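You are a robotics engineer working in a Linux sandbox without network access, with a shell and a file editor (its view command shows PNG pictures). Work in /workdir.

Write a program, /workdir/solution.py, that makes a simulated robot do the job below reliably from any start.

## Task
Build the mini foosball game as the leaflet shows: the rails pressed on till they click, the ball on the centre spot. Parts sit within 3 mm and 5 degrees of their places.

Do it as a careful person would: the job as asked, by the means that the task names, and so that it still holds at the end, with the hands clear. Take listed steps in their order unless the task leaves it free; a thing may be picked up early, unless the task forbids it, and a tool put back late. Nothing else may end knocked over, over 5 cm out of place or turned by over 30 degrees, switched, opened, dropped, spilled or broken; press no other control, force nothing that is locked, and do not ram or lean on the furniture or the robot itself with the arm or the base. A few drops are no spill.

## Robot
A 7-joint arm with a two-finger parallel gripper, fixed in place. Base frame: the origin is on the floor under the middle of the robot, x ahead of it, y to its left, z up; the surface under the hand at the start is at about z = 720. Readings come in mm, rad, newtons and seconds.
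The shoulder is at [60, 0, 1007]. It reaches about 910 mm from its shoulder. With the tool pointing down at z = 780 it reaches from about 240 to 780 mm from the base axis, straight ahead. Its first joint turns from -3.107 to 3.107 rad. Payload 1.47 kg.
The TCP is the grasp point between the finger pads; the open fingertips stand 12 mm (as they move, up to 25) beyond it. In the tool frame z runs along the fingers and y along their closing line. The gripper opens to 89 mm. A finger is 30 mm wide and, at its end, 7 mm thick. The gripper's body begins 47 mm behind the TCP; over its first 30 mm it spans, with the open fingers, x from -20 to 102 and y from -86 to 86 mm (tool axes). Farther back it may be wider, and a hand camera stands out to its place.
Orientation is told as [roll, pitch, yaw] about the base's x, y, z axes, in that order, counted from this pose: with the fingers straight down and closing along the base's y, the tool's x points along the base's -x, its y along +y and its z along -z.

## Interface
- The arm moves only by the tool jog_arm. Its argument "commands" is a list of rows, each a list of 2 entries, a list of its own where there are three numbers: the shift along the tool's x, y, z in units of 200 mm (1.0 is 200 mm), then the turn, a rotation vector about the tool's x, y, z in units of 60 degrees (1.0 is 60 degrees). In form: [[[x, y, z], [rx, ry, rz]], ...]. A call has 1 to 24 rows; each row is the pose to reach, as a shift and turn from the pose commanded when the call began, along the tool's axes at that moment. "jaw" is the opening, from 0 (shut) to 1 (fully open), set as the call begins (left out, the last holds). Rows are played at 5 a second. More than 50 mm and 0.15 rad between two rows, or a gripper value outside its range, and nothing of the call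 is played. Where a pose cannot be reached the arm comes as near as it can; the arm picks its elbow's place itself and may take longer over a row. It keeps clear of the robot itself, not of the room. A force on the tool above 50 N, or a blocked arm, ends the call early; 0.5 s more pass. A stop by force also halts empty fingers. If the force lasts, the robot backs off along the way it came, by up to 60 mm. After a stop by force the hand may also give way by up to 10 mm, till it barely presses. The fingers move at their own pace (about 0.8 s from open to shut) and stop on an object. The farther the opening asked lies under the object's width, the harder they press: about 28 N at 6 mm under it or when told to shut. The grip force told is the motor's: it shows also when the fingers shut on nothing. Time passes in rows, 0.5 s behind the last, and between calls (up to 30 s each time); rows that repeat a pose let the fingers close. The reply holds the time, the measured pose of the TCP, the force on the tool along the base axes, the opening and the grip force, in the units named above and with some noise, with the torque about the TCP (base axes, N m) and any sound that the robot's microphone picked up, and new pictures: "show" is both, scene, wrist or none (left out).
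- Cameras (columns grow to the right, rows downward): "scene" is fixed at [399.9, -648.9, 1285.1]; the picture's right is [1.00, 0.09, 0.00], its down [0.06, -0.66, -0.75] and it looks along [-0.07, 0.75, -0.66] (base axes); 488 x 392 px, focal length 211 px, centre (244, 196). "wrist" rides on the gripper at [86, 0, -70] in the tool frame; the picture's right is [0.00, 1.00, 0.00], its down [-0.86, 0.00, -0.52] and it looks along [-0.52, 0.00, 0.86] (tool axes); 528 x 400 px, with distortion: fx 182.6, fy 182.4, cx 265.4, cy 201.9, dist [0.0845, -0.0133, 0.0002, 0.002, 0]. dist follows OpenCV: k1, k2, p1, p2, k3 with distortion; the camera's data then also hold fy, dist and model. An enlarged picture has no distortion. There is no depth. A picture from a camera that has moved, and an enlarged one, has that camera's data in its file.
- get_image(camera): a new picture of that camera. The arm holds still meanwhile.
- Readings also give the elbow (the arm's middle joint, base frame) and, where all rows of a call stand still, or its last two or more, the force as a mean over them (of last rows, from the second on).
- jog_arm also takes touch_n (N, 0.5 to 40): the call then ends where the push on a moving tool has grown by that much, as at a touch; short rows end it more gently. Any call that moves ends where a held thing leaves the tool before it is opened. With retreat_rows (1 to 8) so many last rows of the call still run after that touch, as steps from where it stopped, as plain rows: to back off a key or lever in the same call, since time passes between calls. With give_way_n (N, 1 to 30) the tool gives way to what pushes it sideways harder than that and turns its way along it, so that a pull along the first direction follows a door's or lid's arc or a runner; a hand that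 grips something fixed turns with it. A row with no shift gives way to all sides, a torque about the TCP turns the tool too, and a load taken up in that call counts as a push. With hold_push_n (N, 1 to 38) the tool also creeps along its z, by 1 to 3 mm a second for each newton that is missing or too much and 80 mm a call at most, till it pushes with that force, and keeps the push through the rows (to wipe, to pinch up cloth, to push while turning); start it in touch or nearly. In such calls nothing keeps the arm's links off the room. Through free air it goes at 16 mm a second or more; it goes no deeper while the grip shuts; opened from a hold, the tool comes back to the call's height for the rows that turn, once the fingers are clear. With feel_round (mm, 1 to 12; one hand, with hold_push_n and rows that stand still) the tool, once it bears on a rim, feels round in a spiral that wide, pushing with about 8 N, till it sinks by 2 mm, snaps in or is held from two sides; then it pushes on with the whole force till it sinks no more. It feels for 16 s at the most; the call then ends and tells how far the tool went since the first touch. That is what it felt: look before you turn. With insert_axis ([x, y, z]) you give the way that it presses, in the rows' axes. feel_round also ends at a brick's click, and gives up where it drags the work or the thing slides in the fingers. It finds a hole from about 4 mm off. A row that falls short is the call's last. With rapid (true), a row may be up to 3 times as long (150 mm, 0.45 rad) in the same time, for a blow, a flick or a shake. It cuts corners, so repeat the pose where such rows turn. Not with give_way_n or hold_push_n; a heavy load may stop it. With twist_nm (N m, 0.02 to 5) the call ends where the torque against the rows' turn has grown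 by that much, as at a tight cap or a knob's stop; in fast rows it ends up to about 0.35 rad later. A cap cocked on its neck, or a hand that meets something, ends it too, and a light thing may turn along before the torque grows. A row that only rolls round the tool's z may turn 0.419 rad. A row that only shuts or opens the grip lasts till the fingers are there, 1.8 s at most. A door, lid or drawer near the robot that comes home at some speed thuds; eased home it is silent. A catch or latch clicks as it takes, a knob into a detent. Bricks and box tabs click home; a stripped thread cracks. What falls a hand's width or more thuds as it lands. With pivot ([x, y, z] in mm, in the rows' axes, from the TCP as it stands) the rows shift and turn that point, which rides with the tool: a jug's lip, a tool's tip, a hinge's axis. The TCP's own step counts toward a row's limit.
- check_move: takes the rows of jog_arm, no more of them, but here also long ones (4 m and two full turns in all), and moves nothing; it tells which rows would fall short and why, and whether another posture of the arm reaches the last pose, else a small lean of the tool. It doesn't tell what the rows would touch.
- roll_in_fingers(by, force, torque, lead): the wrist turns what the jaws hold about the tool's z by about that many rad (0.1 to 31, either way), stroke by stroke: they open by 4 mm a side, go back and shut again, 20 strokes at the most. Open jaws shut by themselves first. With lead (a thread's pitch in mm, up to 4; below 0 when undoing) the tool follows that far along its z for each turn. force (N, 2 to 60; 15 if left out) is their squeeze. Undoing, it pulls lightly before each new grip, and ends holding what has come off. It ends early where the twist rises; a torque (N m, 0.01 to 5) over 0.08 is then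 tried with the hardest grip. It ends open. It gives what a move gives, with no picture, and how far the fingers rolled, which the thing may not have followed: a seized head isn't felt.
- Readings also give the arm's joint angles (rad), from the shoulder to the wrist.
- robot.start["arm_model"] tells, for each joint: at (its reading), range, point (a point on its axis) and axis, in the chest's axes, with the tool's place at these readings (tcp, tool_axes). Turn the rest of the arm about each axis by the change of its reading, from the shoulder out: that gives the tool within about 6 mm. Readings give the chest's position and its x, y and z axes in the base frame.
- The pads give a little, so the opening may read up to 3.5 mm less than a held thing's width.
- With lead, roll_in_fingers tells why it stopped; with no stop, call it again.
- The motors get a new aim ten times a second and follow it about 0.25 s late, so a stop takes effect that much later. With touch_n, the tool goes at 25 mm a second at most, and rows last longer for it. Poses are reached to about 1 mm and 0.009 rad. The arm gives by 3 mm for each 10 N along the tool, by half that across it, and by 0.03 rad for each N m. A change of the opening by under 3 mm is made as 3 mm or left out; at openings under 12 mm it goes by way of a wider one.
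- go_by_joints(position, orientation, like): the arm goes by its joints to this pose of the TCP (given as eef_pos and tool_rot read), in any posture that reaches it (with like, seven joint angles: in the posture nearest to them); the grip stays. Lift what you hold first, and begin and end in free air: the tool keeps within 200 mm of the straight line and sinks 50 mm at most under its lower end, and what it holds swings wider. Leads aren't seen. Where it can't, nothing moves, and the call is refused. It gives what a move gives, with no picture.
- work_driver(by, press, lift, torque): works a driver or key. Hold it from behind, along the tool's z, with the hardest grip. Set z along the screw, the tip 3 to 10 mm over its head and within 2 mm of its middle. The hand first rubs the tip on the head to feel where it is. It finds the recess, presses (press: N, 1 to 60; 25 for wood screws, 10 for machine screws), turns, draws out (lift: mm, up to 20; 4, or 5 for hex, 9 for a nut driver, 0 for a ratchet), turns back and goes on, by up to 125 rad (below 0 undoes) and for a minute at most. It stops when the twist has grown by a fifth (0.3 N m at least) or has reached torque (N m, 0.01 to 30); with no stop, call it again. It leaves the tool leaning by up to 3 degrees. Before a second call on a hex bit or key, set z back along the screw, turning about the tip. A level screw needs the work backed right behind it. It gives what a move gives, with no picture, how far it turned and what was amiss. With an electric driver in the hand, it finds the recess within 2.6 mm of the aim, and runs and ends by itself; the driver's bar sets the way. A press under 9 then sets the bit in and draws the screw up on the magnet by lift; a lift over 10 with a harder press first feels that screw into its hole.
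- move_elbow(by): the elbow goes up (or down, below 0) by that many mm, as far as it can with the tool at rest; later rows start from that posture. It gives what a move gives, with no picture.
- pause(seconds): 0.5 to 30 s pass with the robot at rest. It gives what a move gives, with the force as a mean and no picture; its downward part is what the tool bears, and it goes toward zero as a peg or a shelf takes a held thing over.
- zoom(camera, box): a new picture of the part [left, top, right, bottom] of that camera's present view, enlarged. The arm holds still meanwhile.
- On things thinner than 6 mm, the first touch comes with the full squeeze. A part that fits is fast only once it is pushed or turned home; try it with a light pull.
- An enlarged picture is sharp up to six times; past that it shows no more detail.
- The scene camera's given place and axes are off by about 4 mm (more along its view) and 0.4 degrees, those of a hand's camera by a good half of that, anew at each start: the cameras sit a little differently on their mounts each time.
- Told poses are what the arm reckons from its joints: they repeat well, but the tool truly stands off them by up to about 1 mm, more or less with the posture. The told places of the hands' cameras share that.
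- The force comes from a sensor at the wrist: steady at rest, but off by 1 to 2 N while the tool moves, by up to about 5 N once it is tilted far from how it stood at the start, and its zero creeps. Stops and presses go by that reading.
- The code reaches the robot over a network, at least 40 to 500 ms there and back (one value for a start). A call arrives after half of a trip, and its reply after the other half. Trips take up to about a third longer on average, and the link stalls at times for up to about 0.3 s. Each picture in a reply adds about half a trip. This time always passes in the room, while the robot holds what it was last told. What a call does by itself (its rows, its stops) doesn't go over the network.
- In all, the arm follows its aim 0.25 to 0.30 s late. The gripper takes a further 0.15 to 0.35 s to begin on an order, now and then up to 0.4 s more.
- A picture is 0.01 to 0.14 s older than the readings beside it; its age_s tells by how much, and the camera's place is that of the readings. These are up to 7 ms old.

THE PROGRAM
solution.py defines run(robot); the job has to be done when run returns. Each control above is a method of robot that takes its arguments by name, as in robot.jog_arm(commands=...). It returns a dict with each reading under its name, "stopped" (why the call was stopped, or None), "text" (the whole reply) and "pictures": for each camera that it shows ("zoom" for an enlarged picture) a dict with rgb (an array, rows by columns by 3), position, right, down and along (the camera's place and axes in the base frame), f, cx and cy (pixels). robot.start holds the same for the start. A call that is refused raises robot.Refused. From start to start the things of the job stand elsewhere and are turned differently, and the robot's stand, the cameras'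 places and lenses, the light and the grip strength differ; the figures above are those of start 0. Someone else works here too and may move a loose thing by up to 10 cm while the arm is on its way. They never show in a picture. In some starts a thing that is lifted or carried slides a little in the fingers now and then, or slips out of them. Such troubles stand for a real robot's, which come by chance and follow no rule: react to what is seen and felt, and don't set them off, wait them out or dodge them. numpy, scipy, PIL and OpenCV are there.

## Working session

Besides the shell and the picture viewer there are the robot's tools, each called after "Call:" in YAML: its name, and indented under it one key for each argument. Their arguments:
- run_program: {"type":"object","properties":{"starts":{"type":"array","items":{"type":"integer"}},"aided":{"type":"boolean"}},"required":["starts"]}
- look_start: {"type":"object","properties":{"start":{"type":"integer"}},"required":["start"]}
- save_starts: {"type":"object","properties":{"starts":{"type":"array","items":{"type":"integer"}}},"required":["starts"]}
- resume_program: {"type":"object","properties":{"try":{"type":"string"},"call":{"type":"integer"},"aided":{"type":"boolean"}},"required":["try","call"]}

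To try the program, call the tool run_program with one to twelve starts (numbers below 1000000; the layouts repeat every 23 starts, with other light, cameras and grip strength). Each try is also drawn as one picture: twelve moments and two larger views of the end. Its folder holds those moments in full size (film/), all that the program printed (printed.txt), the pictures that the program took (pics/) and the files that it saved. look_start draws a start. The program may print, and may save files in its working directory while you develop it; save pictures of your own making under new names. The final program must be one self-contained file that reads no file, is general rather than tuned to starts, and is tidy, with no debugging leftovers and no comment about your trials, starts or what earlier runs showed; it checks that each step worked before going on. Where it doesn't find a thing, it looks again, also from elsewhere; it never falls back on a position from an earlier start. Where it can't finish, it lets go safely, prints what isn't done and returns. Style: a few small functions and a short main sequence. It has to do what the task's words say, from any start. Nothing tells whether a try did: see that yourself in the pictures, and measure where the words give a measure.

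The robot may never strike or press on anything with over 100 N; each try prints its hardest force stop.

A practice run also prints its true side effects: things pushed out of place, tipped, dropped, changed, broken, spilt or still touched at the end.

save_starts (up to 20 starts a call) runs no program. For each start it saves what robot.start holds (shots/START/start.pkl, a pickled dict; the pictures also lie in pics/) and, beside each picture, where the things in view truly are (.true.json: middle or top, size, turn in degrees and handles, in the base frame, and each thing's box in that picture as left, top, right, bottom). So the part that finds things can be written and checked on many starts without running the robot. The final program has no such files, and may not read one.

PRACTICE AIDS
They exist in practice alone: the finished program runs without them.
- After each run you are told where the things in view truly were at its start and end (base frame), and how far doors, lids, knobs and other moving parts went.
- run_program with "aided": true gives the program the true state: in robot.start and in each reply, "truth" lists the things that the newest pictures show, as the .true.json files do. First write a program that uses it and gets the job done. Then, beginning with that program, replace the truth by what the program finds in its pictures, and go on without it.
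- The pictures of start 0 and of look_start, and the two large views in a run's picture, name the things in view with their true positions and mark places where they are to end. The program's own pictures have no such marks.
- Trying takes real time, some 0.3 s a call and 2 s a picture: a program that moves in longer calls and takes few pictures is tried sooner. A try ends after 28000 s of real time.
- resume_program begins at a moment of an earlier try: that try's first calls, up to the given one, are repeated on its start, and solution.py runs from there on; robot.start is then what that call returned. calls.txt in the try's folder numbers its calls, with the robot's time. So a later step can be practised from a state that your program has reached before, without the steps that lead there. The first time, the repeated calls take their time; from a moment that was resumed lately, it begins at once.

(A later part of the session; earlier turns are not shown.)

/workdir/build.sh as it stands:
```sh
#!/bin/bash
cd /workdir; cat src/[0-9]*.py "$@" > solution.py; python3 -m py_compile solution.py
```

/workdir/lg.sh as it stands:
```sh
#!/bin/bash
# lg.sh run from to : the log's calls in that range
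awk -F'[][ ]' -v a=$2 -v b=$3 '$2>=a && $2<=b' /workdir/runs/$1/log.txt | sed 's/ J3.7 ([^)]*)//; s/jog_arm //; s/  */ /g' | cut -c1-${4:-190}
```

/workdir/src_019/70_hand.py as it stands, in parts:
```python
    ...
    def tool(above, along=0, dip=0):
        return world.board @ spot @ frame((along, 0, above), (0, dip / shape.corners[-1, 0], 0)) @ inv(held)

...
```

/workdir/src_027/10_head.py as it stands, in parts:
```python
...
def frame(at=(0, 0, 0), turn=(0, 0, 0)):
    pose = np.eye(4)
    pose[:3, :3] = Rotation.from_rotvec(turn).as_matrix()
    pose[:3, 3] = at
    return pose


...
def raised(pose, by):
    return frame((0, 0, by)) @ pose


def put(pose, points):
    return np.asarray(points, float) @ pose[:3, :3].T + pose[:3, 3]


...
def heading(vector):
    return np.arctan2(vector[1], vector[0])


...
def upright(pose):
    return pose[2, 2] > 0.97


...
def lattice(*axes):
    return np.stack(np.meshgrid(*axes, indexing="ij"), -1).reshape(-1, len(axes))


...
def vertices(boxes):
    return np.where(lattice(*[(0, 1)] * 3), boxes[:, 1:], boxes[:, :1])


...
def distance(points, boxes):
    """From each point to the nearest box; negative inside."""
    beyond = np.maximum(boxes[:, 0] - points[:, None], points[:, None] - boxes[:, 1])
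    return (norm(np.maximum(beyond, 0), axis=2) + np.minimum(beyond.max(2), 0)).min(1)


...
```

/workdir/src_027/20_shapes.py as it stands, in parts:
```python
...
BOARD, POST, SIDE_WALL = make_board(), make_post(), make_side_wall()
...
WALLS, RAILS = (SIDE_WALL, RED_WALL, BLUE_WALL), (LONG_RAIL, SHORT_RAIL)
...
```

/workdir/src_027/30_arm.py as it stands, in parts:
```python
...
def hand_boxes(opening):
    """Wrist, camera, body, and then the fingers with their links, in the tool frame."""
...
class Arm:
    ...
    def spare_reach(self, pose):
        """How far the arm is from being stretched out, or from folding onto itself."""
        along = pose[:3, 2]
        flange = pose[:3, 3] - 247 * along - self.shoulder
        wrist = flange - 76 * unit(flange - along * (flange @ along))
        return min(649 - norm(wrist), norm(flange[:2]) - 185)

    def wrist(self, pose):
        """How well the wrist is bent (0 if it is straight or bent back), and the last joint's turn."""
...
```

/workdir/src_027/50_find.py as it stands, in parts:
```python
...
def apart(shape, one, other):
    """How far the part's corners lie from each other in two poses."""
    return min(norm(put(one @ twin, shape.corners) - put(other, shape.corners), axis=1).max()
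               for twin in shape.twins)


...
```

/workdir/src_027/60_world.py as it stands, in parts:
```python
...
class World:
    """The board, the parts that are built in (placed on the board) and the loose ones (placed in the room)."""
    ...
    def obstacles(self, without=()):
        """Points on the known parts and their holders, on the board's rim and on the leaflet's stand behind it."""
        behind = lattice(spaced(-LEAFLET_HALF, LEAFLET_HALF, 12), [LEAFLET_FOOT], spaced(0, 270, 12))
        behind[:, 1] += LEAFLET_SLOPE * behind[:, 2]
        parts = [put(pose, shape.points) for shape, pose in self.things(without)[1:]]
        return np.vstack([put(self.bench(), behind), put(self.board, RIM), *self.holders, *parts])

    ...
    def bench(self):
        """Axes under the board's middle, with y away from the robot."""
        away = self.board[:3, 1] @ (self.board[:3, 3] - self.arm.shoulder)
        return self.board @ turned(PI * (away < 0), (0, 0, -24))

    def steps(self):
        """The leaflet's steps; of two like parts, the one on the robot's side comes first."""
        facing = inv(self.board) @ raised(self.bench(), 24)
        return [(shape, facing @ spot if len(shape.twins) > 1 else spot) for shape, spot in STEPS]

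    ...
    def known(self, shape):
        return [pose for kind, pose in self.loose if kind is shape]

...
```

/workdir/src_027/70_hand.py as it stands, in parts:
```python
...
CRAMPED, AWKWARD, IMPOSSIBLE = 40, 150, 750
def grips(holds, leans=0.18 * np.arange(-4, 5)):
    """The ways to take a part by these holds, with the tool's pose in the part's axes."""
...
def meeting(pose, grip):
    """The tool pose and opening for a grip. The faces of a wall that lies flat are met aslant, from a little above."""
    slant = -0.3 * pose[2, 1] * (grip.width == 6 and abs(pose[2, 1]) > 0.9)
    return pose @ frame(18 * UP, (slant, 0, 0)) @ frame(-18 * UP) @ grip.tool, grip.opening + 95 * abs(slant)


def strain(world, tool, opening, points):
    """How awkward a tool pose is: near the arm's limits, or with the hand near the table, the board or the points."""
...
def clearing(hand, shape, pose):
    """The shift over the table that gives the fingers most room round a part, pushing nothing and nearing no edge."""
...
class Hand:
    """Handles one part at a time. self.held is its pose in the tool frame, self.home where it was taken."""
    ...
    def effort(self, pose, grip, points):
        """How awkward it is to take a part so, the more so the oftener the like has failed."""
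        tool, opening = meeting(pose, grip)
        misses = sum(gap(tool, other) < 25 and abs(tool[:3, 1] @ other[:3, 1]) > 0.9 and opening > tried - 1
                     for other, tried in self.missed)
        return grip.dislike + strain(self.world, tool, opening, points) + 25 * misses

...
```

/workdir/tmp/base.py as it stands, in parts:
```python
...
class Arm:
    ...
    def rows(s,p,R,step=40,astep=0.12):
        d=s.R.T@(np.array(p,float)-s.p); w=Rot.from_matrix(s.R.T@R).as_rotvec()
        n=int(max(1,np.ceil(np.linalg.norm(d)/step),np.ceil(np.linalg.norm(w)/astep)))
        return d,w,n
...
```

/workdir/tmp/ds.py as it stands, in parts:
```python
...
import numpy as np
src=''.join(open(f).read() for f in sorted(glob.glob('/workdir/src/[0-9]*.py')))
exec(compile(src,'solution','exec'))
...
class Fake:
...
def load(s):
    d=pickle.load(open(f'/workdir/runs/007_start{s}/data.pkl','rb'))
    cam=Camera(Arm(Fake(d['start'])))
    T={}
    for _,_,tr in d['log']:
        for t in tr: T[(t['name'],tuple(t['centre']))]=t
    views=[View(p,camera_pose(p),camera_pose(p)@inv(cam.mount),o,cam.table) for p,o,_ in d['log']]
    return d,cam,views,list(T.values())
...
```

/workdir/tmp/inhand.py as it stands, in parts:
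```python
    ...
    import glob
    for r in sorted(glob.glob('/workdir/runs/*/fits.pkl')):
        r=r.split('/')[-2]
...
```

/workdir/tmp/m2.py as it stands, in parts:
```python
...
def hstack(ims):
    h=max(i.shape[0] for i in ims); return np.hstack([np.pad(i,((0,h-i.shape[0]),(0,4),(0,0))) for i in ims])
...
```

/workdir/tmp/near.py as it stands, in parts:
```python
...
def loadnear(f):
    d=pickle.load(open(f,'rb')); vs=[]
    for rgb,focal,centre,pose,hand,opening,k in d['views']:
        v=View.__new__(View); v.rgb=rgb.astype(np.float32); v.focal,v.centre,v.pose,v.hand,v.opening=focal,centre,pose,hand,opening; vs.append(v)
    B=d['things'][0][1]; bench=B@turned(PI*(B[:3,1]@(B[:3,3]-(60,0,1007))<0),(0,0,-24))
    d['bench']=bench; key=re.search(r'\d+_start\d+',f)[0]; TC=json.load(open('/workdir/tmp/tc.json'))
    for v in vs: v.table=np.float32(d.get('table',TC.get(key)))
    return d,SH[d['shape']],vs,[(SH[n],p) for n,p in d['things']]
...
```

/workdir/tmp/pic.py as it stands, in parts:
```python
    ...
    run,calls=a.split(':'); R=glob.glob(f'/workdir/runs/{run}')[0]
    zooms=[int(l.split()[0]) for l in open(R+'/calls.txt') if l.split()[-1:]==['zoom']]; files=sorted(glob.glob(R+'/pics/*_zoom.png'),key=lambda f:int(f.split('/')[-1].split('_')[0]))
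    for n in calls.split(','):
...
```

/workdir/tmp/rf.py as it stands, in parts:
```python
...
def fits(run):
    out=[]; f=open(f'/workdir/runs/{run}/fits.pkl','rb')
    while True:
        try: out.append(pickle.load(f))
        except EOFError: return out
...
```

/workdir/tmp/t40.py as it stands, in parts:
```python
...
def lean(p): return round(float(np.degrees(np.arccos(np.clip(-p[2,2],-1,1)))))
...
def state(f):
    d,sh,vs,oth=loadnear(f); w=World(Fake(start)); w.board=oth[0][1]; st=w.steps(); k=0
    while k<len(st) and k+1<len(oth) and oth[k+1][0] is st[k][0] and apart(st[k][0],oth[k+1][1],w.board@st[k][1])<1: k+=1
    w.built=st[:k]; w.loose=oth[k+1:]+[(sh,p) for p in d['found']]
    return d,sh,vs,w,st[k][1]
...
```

View /workdir/tmp/o.png

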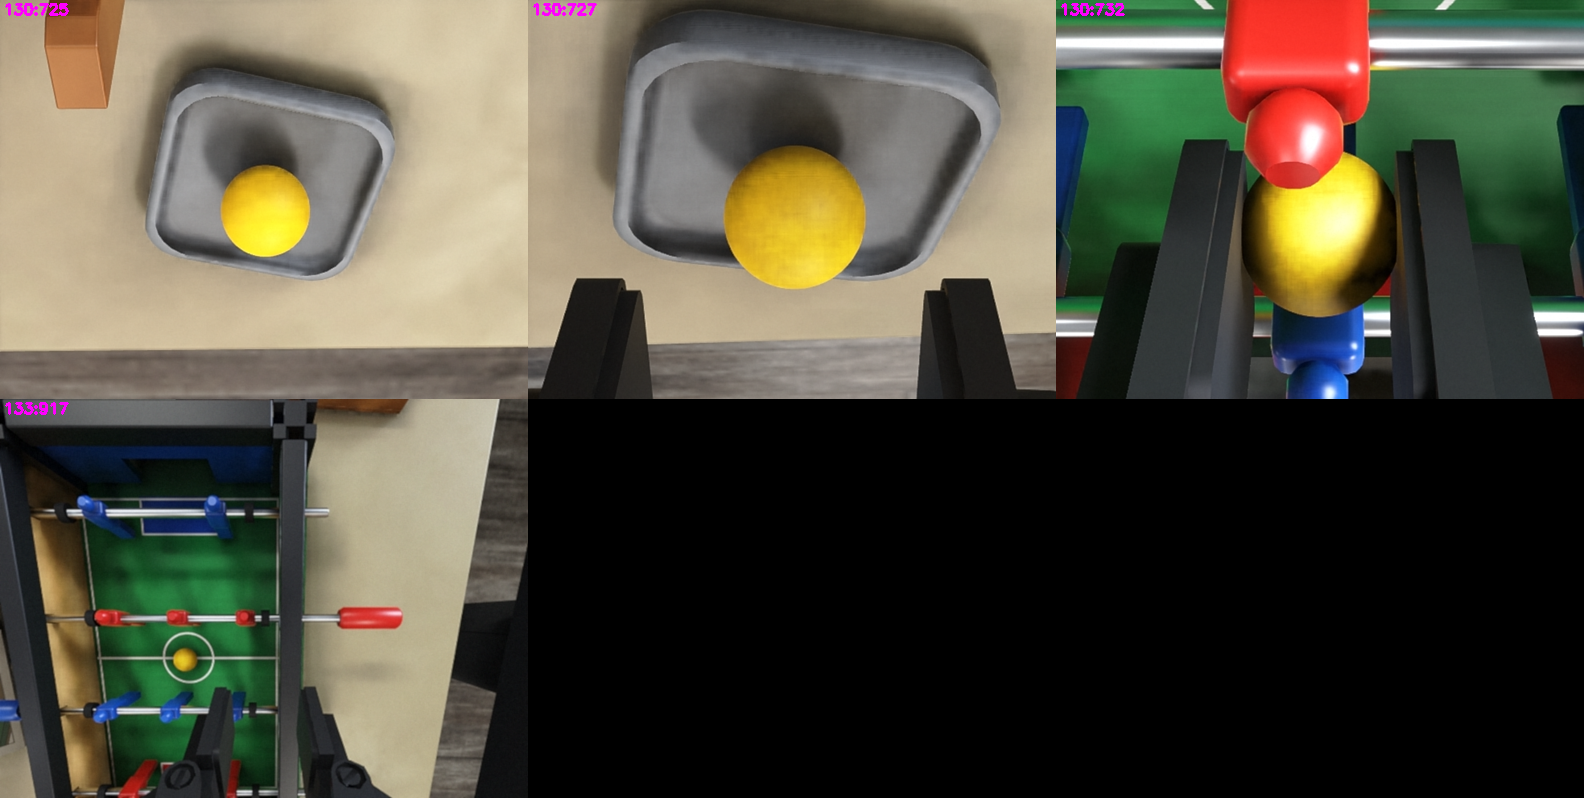

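```bash
cd /workdir/tmp && cat near.py | head -30; cat > t42.py <<'E'
from near import *
import pickle,glob
R='/workdir/runs/027_start130'
F=[];f=open(R+'/fits.pkl','rb')
while True:
    try: F.append(pickle.load(f))
    except EOFError: break
files=sorted(glob.glob(R+'/pics/*_zoom.png'),key=lambda f:int(f.split('/')[-1].split('_')[0]))
zooms=[int(l.split()[0]) for l in open(R+'/calls.txt') if l.split()[-1:]==['zoom']]
out=[]
for z in (724,728,730,732):
  row=[]
  for n in (725,727):
    d=[x for x in F if x['n']==n][0]; fo,ce,po,ha,op=d['views'][0]
    im=cv2.imread(files[zooms.index(n)])
    P=lattice(np.arange(-45,45,.25)-128,np.arange(-45,45,.25)+742,[z]); L=put(inv(po),P); at=(ce+fo*L[:,:2]/L[:,2:]).astype('f4').reshape(360,360,2)
    row.append(cv2.cvtColor(cv2.remap(im,at,None,1),cv2.COLOR_BGR2GRAY))
  out.append(np.dstack([row[0],row[1],row[1]]))
cv2.imwrite('o.png',np.hstack(out))
E
python3 t42.py
```

```text
from ds import *
import time
SH={s.name:s for s in (BOARD,*SEARCH_ORDER)}
def loadnear(f):
    d=pickle.load(open(f,'rb')); vs=[]
    for rgb,focal,centre,pose,hand,opening,k in d['views']:
        v=View.__new__(View); v.rgb=rgb.astype(np.float32); v.focal,v.centre,v.pose,v.hand,v.opening=focal,centre,pose,hand,opening; vs.append(v)
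    B=d['things'][0][1]; bench=B@turned(PI*(B[:3,1]@(B[:3,3]-(60,0,1007))<0),(0,0,-24))
    d['bench']=bench; key=re.search(r'\d+_start\d+',f)[0]; TC=json.load(open('/workdir/tmp/tc.json'))
    for v in vs: v.table=np.float32(d.get('table',TC.get(key)))
    return d,SH[d['shape']],vs,[(SH[n],p) for n,p in d['things']]
def txt(R): return ' '.join(f'{r:.2f}{p[:3,3].round().astype(int).tolist()}{p[2,:3].round(1).tolist()}' for r,p in R)
def crop(v,items,at,half=110,scale=2):
    im=draw(v,items,scale); u,w=(v.pixels(at)*scale).astype(int); h=half*scale
    return np.pad(im,((h,h),(h,h),(0,0)))[np.clip(w,0,im.shape[0]):,np.clip(u,0,im.shape[1]):][:2*h,:2*h]
if __name__=='__main__':
    ims=[]
    for f in sys.argv[1:]:
        d,sh,vs,oth=loadnear(f); t0=time.time()
        x=put(inv(d['bench']),d['spot'])[0]; A=Search(sh,vs[:5],d['bench'],(x-320,-380),(x+320,240),oth)
        R0,R1=A.rated(3),A.rated(6,True)
        print(f[-30:],sh.name,round(time.time()-t0),'\n  N',txt(R0[:2]),'\n  F',txt(R1[:3]))
        p=max(R0+R1,key=lambda e:e[0])[1]; c=put(p,sh.corners).mean(0)
        ims+=[crop(v,[(sh,p)],c,100,2) for v in sorted(vs[:5],key=lambda v:norm(v.pixels(c)-np.array(v.rgb.shape[1::-1])/2))[:3]]
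    sheet(ims,'o',3)
```

View /workdir/tmp/o.png

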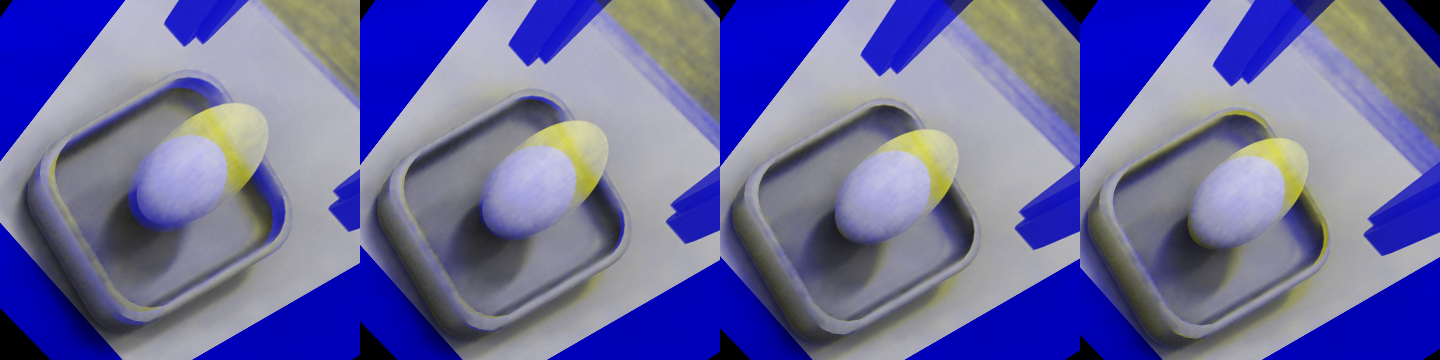

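```bash
cd /workdir/tmp && cat > t43.py <<'E'
from t40 import *
def terms(world, tool, opening, points):
    arm, boxes, local = world.arm, hand_boxes(opening), put(inv(tool), points)
    corners = put(inv(world.board) @ tool, vertices(boxes)).reshape(-1, 3)
    above = np.minimum(corners[:, 2] + 24, distance(corners, BOARD.boxes))
    near = local[(local[:, 2] < 35) & (abs(local[:, :2]).max(1) < 115)]
    D=distance(near, boxes); room = D.min(initial=above[:24].min() - 10)
    spare = min(arm.spare_reach(tool), arm.spare_reach(raised(tool, 100)) + 10)
    bend, spin = np.abs(arm.wrist(tool))
    return f"room {room:.1f} at {near[D.argmin()].round() if len(D) else ''} n {(D<0).sum()} above {above.min():.1f} spare {spare:.0f} bend {bend:.2f} spin {spin:.2f} lean {lean(tool)}"
if __name__=='__main__':
  d,sh,vs,w,spot=state(sys.argv[1]); h=Hand(w); p=d['found'][0]
  if len(sys.argv)>2: p=[q for q in w.known(sh) if upright(q)][0]
  print(p[:3,3],p[2,:3]); before=w.obstacles(); after=w.obstacles([p]); rows=[]
  for g in grips(sh.holds):
    for t in sh.twins:
      for u in sh.twins:
        a=h.effort(p@t,g,before); b=strain(w,w.board@spot@u@g.tool,g.width+12,after); rows.append((a+b,a,b,g,p@t,w.board@spot@u))
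  for c,a,b,g,q,goal in sorted(rows,key=lambda r:r[0])[:6]:
    print(round(a),round(b),g.tool[:3,3].round(),g.opening,'\n   ',terms(w,*meeting(q,g),before),'\n   ',terms(w,goal@g.tool,g.width+12,after))
E
python3 t43.py ../runs/027_start142/near0482.pkl; cd ..; ./lg.sh 027_start142 430 457 230 | grep -E 'PLAN|FIND|SURV|FALLEN'; grep -E 'FIND blue 2|FALLEN blue 2|SURVEY' runs/027_start142/log.txt | head -5 | cut -c1-250
```

```text
[739.89984628 380.2543743  771.53165447] [-0.22839168  0.04995614  0.9722868 ]
5 269 [-45.   0.  17.] 22 
    room 7.7 at [-19.   4.   7.] n 0 above 50.6 spare 16 bend 0.86 spin 0.30 lean 8 
    room 10.0 at [-25.  31. -18.] n 0 above 30.9 spare 259 bend 0.15 spin 0.01 lean 21
11 269 [-45.   0.  17.] 16 
    room 4.8 at [2. 3. 9.] n 0 above 50.7 spare 16 bend 0.86 spin 0.30 lean 8 
    room 10.0 at [-25.  31. -18.] n 0 above 30.9 spare 259 bend 0.15 spin 0.01 lean 21
10 574 [-45.   0.  17.] 22 
    room 7.7 at [19. -4.  7.] n 0 above 50.6 spare 16 bend 0.86 spin 2.85 lean 8 
    room 10.0 at [ 25. -31. -18.] n 0 above 30.9 spare 259 bend 0.15 spin 3.13 lean 21
16 574 [-45.   0.  17.] 16 
    room 4.8 at [-3. -3.  9.] n 0 above 50.7 spare 16 bend 0.86 spin 2.85 lean 8 
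    room 10.0 at [ 25. -31. -18.] n 0 above 30.9 spare 259 bend 0.15 spin 3.13 lean 21
4 630 [-48.   0.  17.] 22 
    room 7.3 at [-18.  -4.   4.] n 0 above 50.0 spare 58 bend 0.61 spin 0.37 lean 18 
    room 4.5 at [-20.  31. -21.] n 0 above 30.9 spare 217 bend 0.00 spin 0.01 lean 31
10 630 [-48.   0.  17.] 16 
    room 4.7 at [-18.  -4.   4.] n 0 above 50.1 spare 58 bend 0.61 spin 0.37 lean 18 
    room 4.5 at [-20.  31. -21.] n 0 above 30.9 spare 217 bend 0.00 spin 0.01 lean 31
[455 918] PLAN blue 2-player rod 359 (741.5 381.0 775.3) up (-0.30 0.04 0.95) grip (-45.2 0.0 16.7) 22 lean 4 21 spin -0.3 -0.0 to (105 0 67) (0 0 1)
[455 918] PLAN blue 2-player rod 317 (635.7 5.1 786.9) up (0.00 0.00 1.00) grip (42.7 0.0 15.2) 22 lean 10 10 spin 3.14 -0.0 to (105 0 67) (0 0 1)
[455 918] PLAN blue 2-player rod 317 (635.7 5.1 786.9) up (0.00 0.00 1.00) grip (42.7 0.0 15.2) 22 lean 10 10 spin 3.14 -0.0 to (105 0 67) (0 0 1)
[455 918] PLAN blue 2-player rod 317 (635.7 5.1 786.9) up (0.00 0.00 1.00) grip (42.7 0.0 15.2) 22 lean 10 10 spin 3.14 -0.0 to (105 0 67) (0 0 1)
[455 918] PLAN blue 2-player rod 0 (635.7 5.1 786.9) up (0.00 0.00 1.00) grip (40.0 0.0 12.9) 22 lean 0 0 spin -0.0 -0.0 to (105 0 67) (0 0 1)
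[455 918] PLAN blue 2-player rod 0 (635.7 5.1 786.9) up (0.00 0.00 1.00) grip (40.0 0.0 12.9) 22 lean 0 0 spin -0.0 -0.0 to (105 0 67) (0 0 1)
[455 918] PLAN blue 2-player rod 0 (635.7 5.1 786.9) up (0.00 0.00 1.00) grip (40.0 0.0 12.9) 22 lean 0 0 spin -0.0 -0.0 to (105 0 67) (0 0 1)
[455 918] PLAN blue 2-player rod 209 (741.5 381.0 775.3) up (-0.30 0.04 0.95) grip (-45.2 0.0 16.7) 22 lean 4 21 spin 2.84 -0.0 to (105 0 67) (0 0 1)
[51 97] FIND blue 2-player rod 0.09(762 -17 767)(-0.2 -0.0 1.0) 0.08(761 9 768)(-0.1 0.0 1.0) 0.02(568 801 768)(0.2 0.0 1.0)
[51 97] FALLEN blue 2-player rod 0.39(739 381 777)(-0.3 0.0 1.0) 0.28(740 379 775)(-0.3 -0.2 0.9) 0.15(742 375 775)(-0.3 -0.4 0.9)
[51 97] SURVEY missing []
[472 968] FIND blue 2-player rod 0.12(739 381 775)(-0.2 -0.0 1.0) 0.02(656 366 777)(0.0 -0.2 1.0)
[472 968] FALLEN blue 2-player rod 0.06(776 402 883)(-0.8 0.6 -0.2) 0.06(771 393 897)(-0.9 0.5 0.0) 0.05(988 482 745)(-0.0 0.4 -0.9) 0.04(738 372 909)(-1.0 0.0 -0.3) 0.04(767 410 847)(-0.7 -0.6 0.3)
```

```bash
cd /workdir && grep -n 'does not go in' runs/02[3-7]_*/log.txt | cut -c1-120; n=$(grep 'does not go in' runs/027_start133/log.txt | head -1 | sed 's/^\[\([0-9]*\).*/\1/'); ./lg.sh 027_start133 $((n-62)) $((n-20)) 170 | cut -c1-165
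```

```text
runs/024_start107/log.txt:884:[775 1605] TROUBLE in insert it does not go in
runs/024_start107/log.txt:980:[884 1775] TROUBLE in insert it does not go in
runs/024_start107/log.txt:1082:[1001 1962] TROUBLE in insert it does not go in
runs/024_start107/log.txt:1181:[1110 2133] TROUBLE in insert it does not go in
runs/024_start107/log.txt:1280:[1216 2305] TROUBLE in insert it does not go in
runs/024_start107/log.txt:1379:[1321 2480] TROUBLE in insert it does not go in
runs/024_start107/log.txt:1565:[1528 2820] TROUBLE in insert it does not go in
runs/024_start107/log.txt:1667:[1639 3006] TROUBLE in insert it does not go in
runs/024_start107/log.txt:1764:[1747 3182] TROUBLE in insert it does not go in
runs/024_start107/log.txt:1869:[1862 3366] TROUBLE in insert it does not go in
runs/025_start118/log.txt:420:[368 782] TROUBLE in insert it does not go in
runs/026_start122/log.txt:1089:[945 2620] TROUBLE in insert it does not go in
runs/026_start122/log.txt:1402:[1242 3366] TROUBLE in insert it does not go in
runs/026_start122/log.txt:1532:[1375 3641] TROUBLE in insert it does not go in
runs/026_start124/log.txt:974:[847 1719] TROUBLE in insert it does not go in
runs/027_start133/log.txt:703:[639 1288] TROUBLE in insert it does not go in
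[578 1213] fit long rail 3 (-1.08 -0.06 -0.08)(0.00 -0.05 -0.05) 0.68
[578 1213] fit long rail 3 (-1.09 -0.05 -3.84)(0.00 -0.03 -0.07) 0.69
[579 1216] . 3 {'touch_n': 5} (596.8 57.0 847.4) (0.0 -0.2 -87.2) F (0.4 -0.8 1.1) T (0.14 0.06 0.00) w 14.0 
[580 1216] fit board 1 (-0.10 0.37 0.26)(0.00 0.00 0.06) 0.84
[583 1216] fit long rail 3 (-0.52 0.02 0.14)(0.00 -0.12 -0.04) 0.68
[583 1216] fit long rail 3 (-0.53 0.02 -3.74)(0.00 -0.12 -0.04) 0.68
[584 1219] . 5 {'touch_n': 4} (596.5 56.6 844.7) (0.2 -1.4 -87.5) F (0.0 -0.8 1.1) T (0.14 0.02 0.00) w 14.0 
[585 1221] . 5 {'touch_n': 4} (597.8 57.6 845.4) (-0.3 -1.8 -87.7) F (0.3 -0.8 1.0) T (0.15 0.06 0.00) w 14.0 
[586 1223] . 5 {'touch_n': 4} (597.3 57.4 844.6) (0.1 -1.9 -87.3) F (0.2 -0.6 0.8) T (0.11 0.05 0.00) w 14.0 
[587 1227] . 20 {'touch_n': 4} (596.5 57.1 834.0) (0.2 -0.5 -87.3) F (0.3 0.0 3.9) T (-0.30 0.00 0.01) w 14.0 
[588 1229] . 3 (597.4 57.2 857.6) (-0.3 0.8 -87.3) F (0.2 -0.9 1.1) T (0.15 0.04 0.00) w 14.0 
[591 1229] fit long rail 3 (0.63 0.02 0.30)(0.00 0.04 -0.03) 0.73
[592 1231] . 2 {'touch_n': 5} (596.6 57.0 848.5) (0.1 0.2 -87.4) F (0.2 -1.0 1.2) T (0.17 0.04 0.00) w 14.0 
[593 1231] fit board 1 (0.13 -0.34 -0.21)(0.00 0.00 -0.09) 0.84
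[596 1231] fit long rail 3 (-0.51 0.01 -0.15)(-0.00 -0.12 -0.01) 0.73
[597 1234] . 5 {'touch_n': 4} (597.0 57.5 844.9) (0.1 -1.9 -87.6) F (0.0 -1.0 1.2) T (0.18 0.01 0.00) w 14.0 
[598 1236] . 5 {'touch_n': 4} (597.2 56.3 844.7) (0.0 -1.5 -87.5) F (0.4 -0.8 1.2) T (0.14 0.07 -0.01) w 14.0 
[599 1238] . 5 {'touch_n': 4} (597.0 57.1 844.8) (-0.1 -1.4 -87.5) F (0.1 -0.7 1.2) T (0.12 0.03 -0.01) w 14.0 
[600 1240] . 5 {'touch_n': 4} (596.6 57.0 845.2) (0.1 -2.0 -87.5) F (0.1 -0.8 1.2) T (0.15 0.03 0.00) w 14.0 
[601 1244] . 20 {'touch_n': 4} (597.1 57.0 833.1) (-0.1 -0.3 -87.4) F (0.6 -0.1 4.0) T (-0.31 0.02 0.01) w 14.0 
[602 1246] . 3 (596.4 56.9 858.2) (-0.2 1.0 -87.5) F (-0.2 -0.9 1.3) T (0.15 -0.01 0.00) w 14.0 
[605 1246] fit long rail 3 (0.60 0.01 -0.07)(-0.00 -0.04 -0.02) 0.75
[606 1248] . 2 {'touch_n': 5} (596.9 55.7 847.9) (0.2 0.4 -87.5) F (0.1 -0.8 1.3) T (0.13 0.04 0.00) w 14.0 
[607 1248] fit board 1 (-0.08 0.11 0.05)(0.00 0.00 0.09) 0.85
[610 1248] fit long rail 3 (-0.51 -0.00 0.08)(-0.00 -0.08 -0.00) 0.74
[610 1248] fit long rail 3 (-0.48 0.01 -3.76)(-0.00 -0.07 -0.00) 0.74
[611 1251] . 5 {'touch_n': 4} (596.7 57.7 845.3) (0.0 -1.6 -87.8) F (0.0 -0.7 1.1) T (0.15 0.02 -0.01) w 14.0 
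[612 1253] . 5 {'touch_n': 4} (596.8 57.2 844.8) (0.0 -1.5 -87.3) F (0.0 -0.9 1.4) T (0.16 0.02 0.00) w 14.0 
[613 1258] . 20 {'touch_n': 4} (596.9 57.0 833.1) (0.1 -0.3 -87.3) F (0.2 -0.3 2.8) T (-0.15 0.05 -0.01) w 14.0 
[614 1259] . 3 (596.7 57.1 858.2) (0.1 0.7 -87.3) F (0.3 -1.0 1.2) T (0.16 0.05 0.00) w 14.0 
[617 1259] fit long rail 3 (0.51 -0.00 0.11)(-0.00 0.14 0.01) 0.75
[618 1261] . 2 {'touch_n': 5} (597.6 56.6 847.6) (-0.1 0.4 -87.7) F (0.2 -0.9 1.2) T (0.15 0.03 -0.01) w 14.0 
[619 1261] fit board 1 (-0.25 -0.14 0.03)(0.00 0.00 -0.10) 0.84
```

```bash
cd /workdir && sed -i "s#'/workdir/src/#'src/#g" tmp/e28.py && python3 tmp/e28.py && ./build.sh && cat > tmp/t40.py <<'E'
# what the planner would do with the parts found in near files
from near import *
def lean(p): return round(float(np.degrees(np.arccos(np.clip(-p[2,2],-1,1)))))
start=load(7)[0]['start']
def state(f):
    d,sh,vs,oth=loadnear(f); w=World(Fake(start)); w.board=oth[0][1]; st=w.steps(); k=0
    while k<len(st) and k+1<len(oth) and oth[k+1][0] is st[k][0] and apart(st[k][0],oth[k+1][1],w.board@st[k][1])<1: k+=1
    w.built=st[:k]; w.loose=oth[k+1:]+[(sh,p) for p in d['found']]
    return d,sh,vs,w,st[k][1]
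def ptxt(w,m):
    if m.pose is None: return 'none'
    return f"{m.cost:.0f} eff {m.effort:.0f} L{lean(m.pose@m.grip.tool)},{lean(m.goal@m.grip.tool)} g{m.grip.tool[:3,3].round().astype(int)} o{m.grip.opening:.0f} to {(inv(w.bench())@m.goal)[:2,3].round().astype(int)}"
if __name__=='__main__':
  for f in sys.argv[1:]:
    d,sh,vs,w,spot=state(f); h=Hand(w)
    if not d['found']: print(f[-22:],'none'); continue
    p=d['found'][0]; t0=time.time(); B=inv(w.bench()); goal=w.board@spot
    m=next_move(h,sh,[p],goal)
    s=f"{f[-24:-4]} {sh.name} at {(B@p@sh.middle)[:3,3].round().astype(int)} y{np.degrees(heading((B@p)[:3,0])):.0f} up {p[2,:3].round(1)} "+ptxt(w,m)
    if m.effort>CRAMPED and (not upright(p) or sh in RAILS):
        o=next_move(h,sh,list(filter(upright,w.known(sh))),goal)
        if o.effort<min(m.effort,AWKWARD): s+=' OTHER '+ptxt(w,o)
        else:
            c=clearing(h,sh,p); q=frame(c)@p; w.loose[-1]=(sh,q)
            s+=f" DRAG {(B[:3,:3]@c).round().astype(int)[:2]} -> "+ptxt(w,next_move(h,sh,[q],goal))
    print(s,'t',round(time.time()-t0),flush=True)
E
cd tmp; python3 t40.py ../runs/027_start128/near0189.pkl ../runs/027_start128/near0253.pkl ../runs/027_start132/near0248.pkl ../runs/027_start142/near0482.pkl ../runs/027_start142/near0513.pkl
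```

```text
27_start128/near0189 side wall at [236 -48  34] y90 up [ 0.  -0.8  0.6] 42 eff 34 L39,10 g[ -2 -22  30] o66 to [177   0] t 8
27_start128/near0253 side wall at [221 -42  33] y95 up [-0.  -0.8  0.6] 43 eff 35 L39,10 g[ -2 -22  30] o66 to [177   0] t 8
27_start132/near0248 side wall at [245 -54  32] y89 up [-0.  -0.7  0.7] 120 eff 120 L49,21 g[-5  0 81] o18 to [  0 -87] OTHER 50 eff 50 L21,21 g[-5  0 81] o18 to [  0 -87] t 1
27_start142/near0482 blue 2-player rod at [-271  105   52] y103 up [-0.2  0.   1. ] 125 eff 10 L8,21 g[-45   0  17] o22 to [105   0] t 2
27_start142/near0513 blue 2-player rod at [-164  -48   80] y162 up [-0.4  0.   0.9] 1 eff 0 L15,10 g[37  0 15] o22 to [105   0] t 0
```

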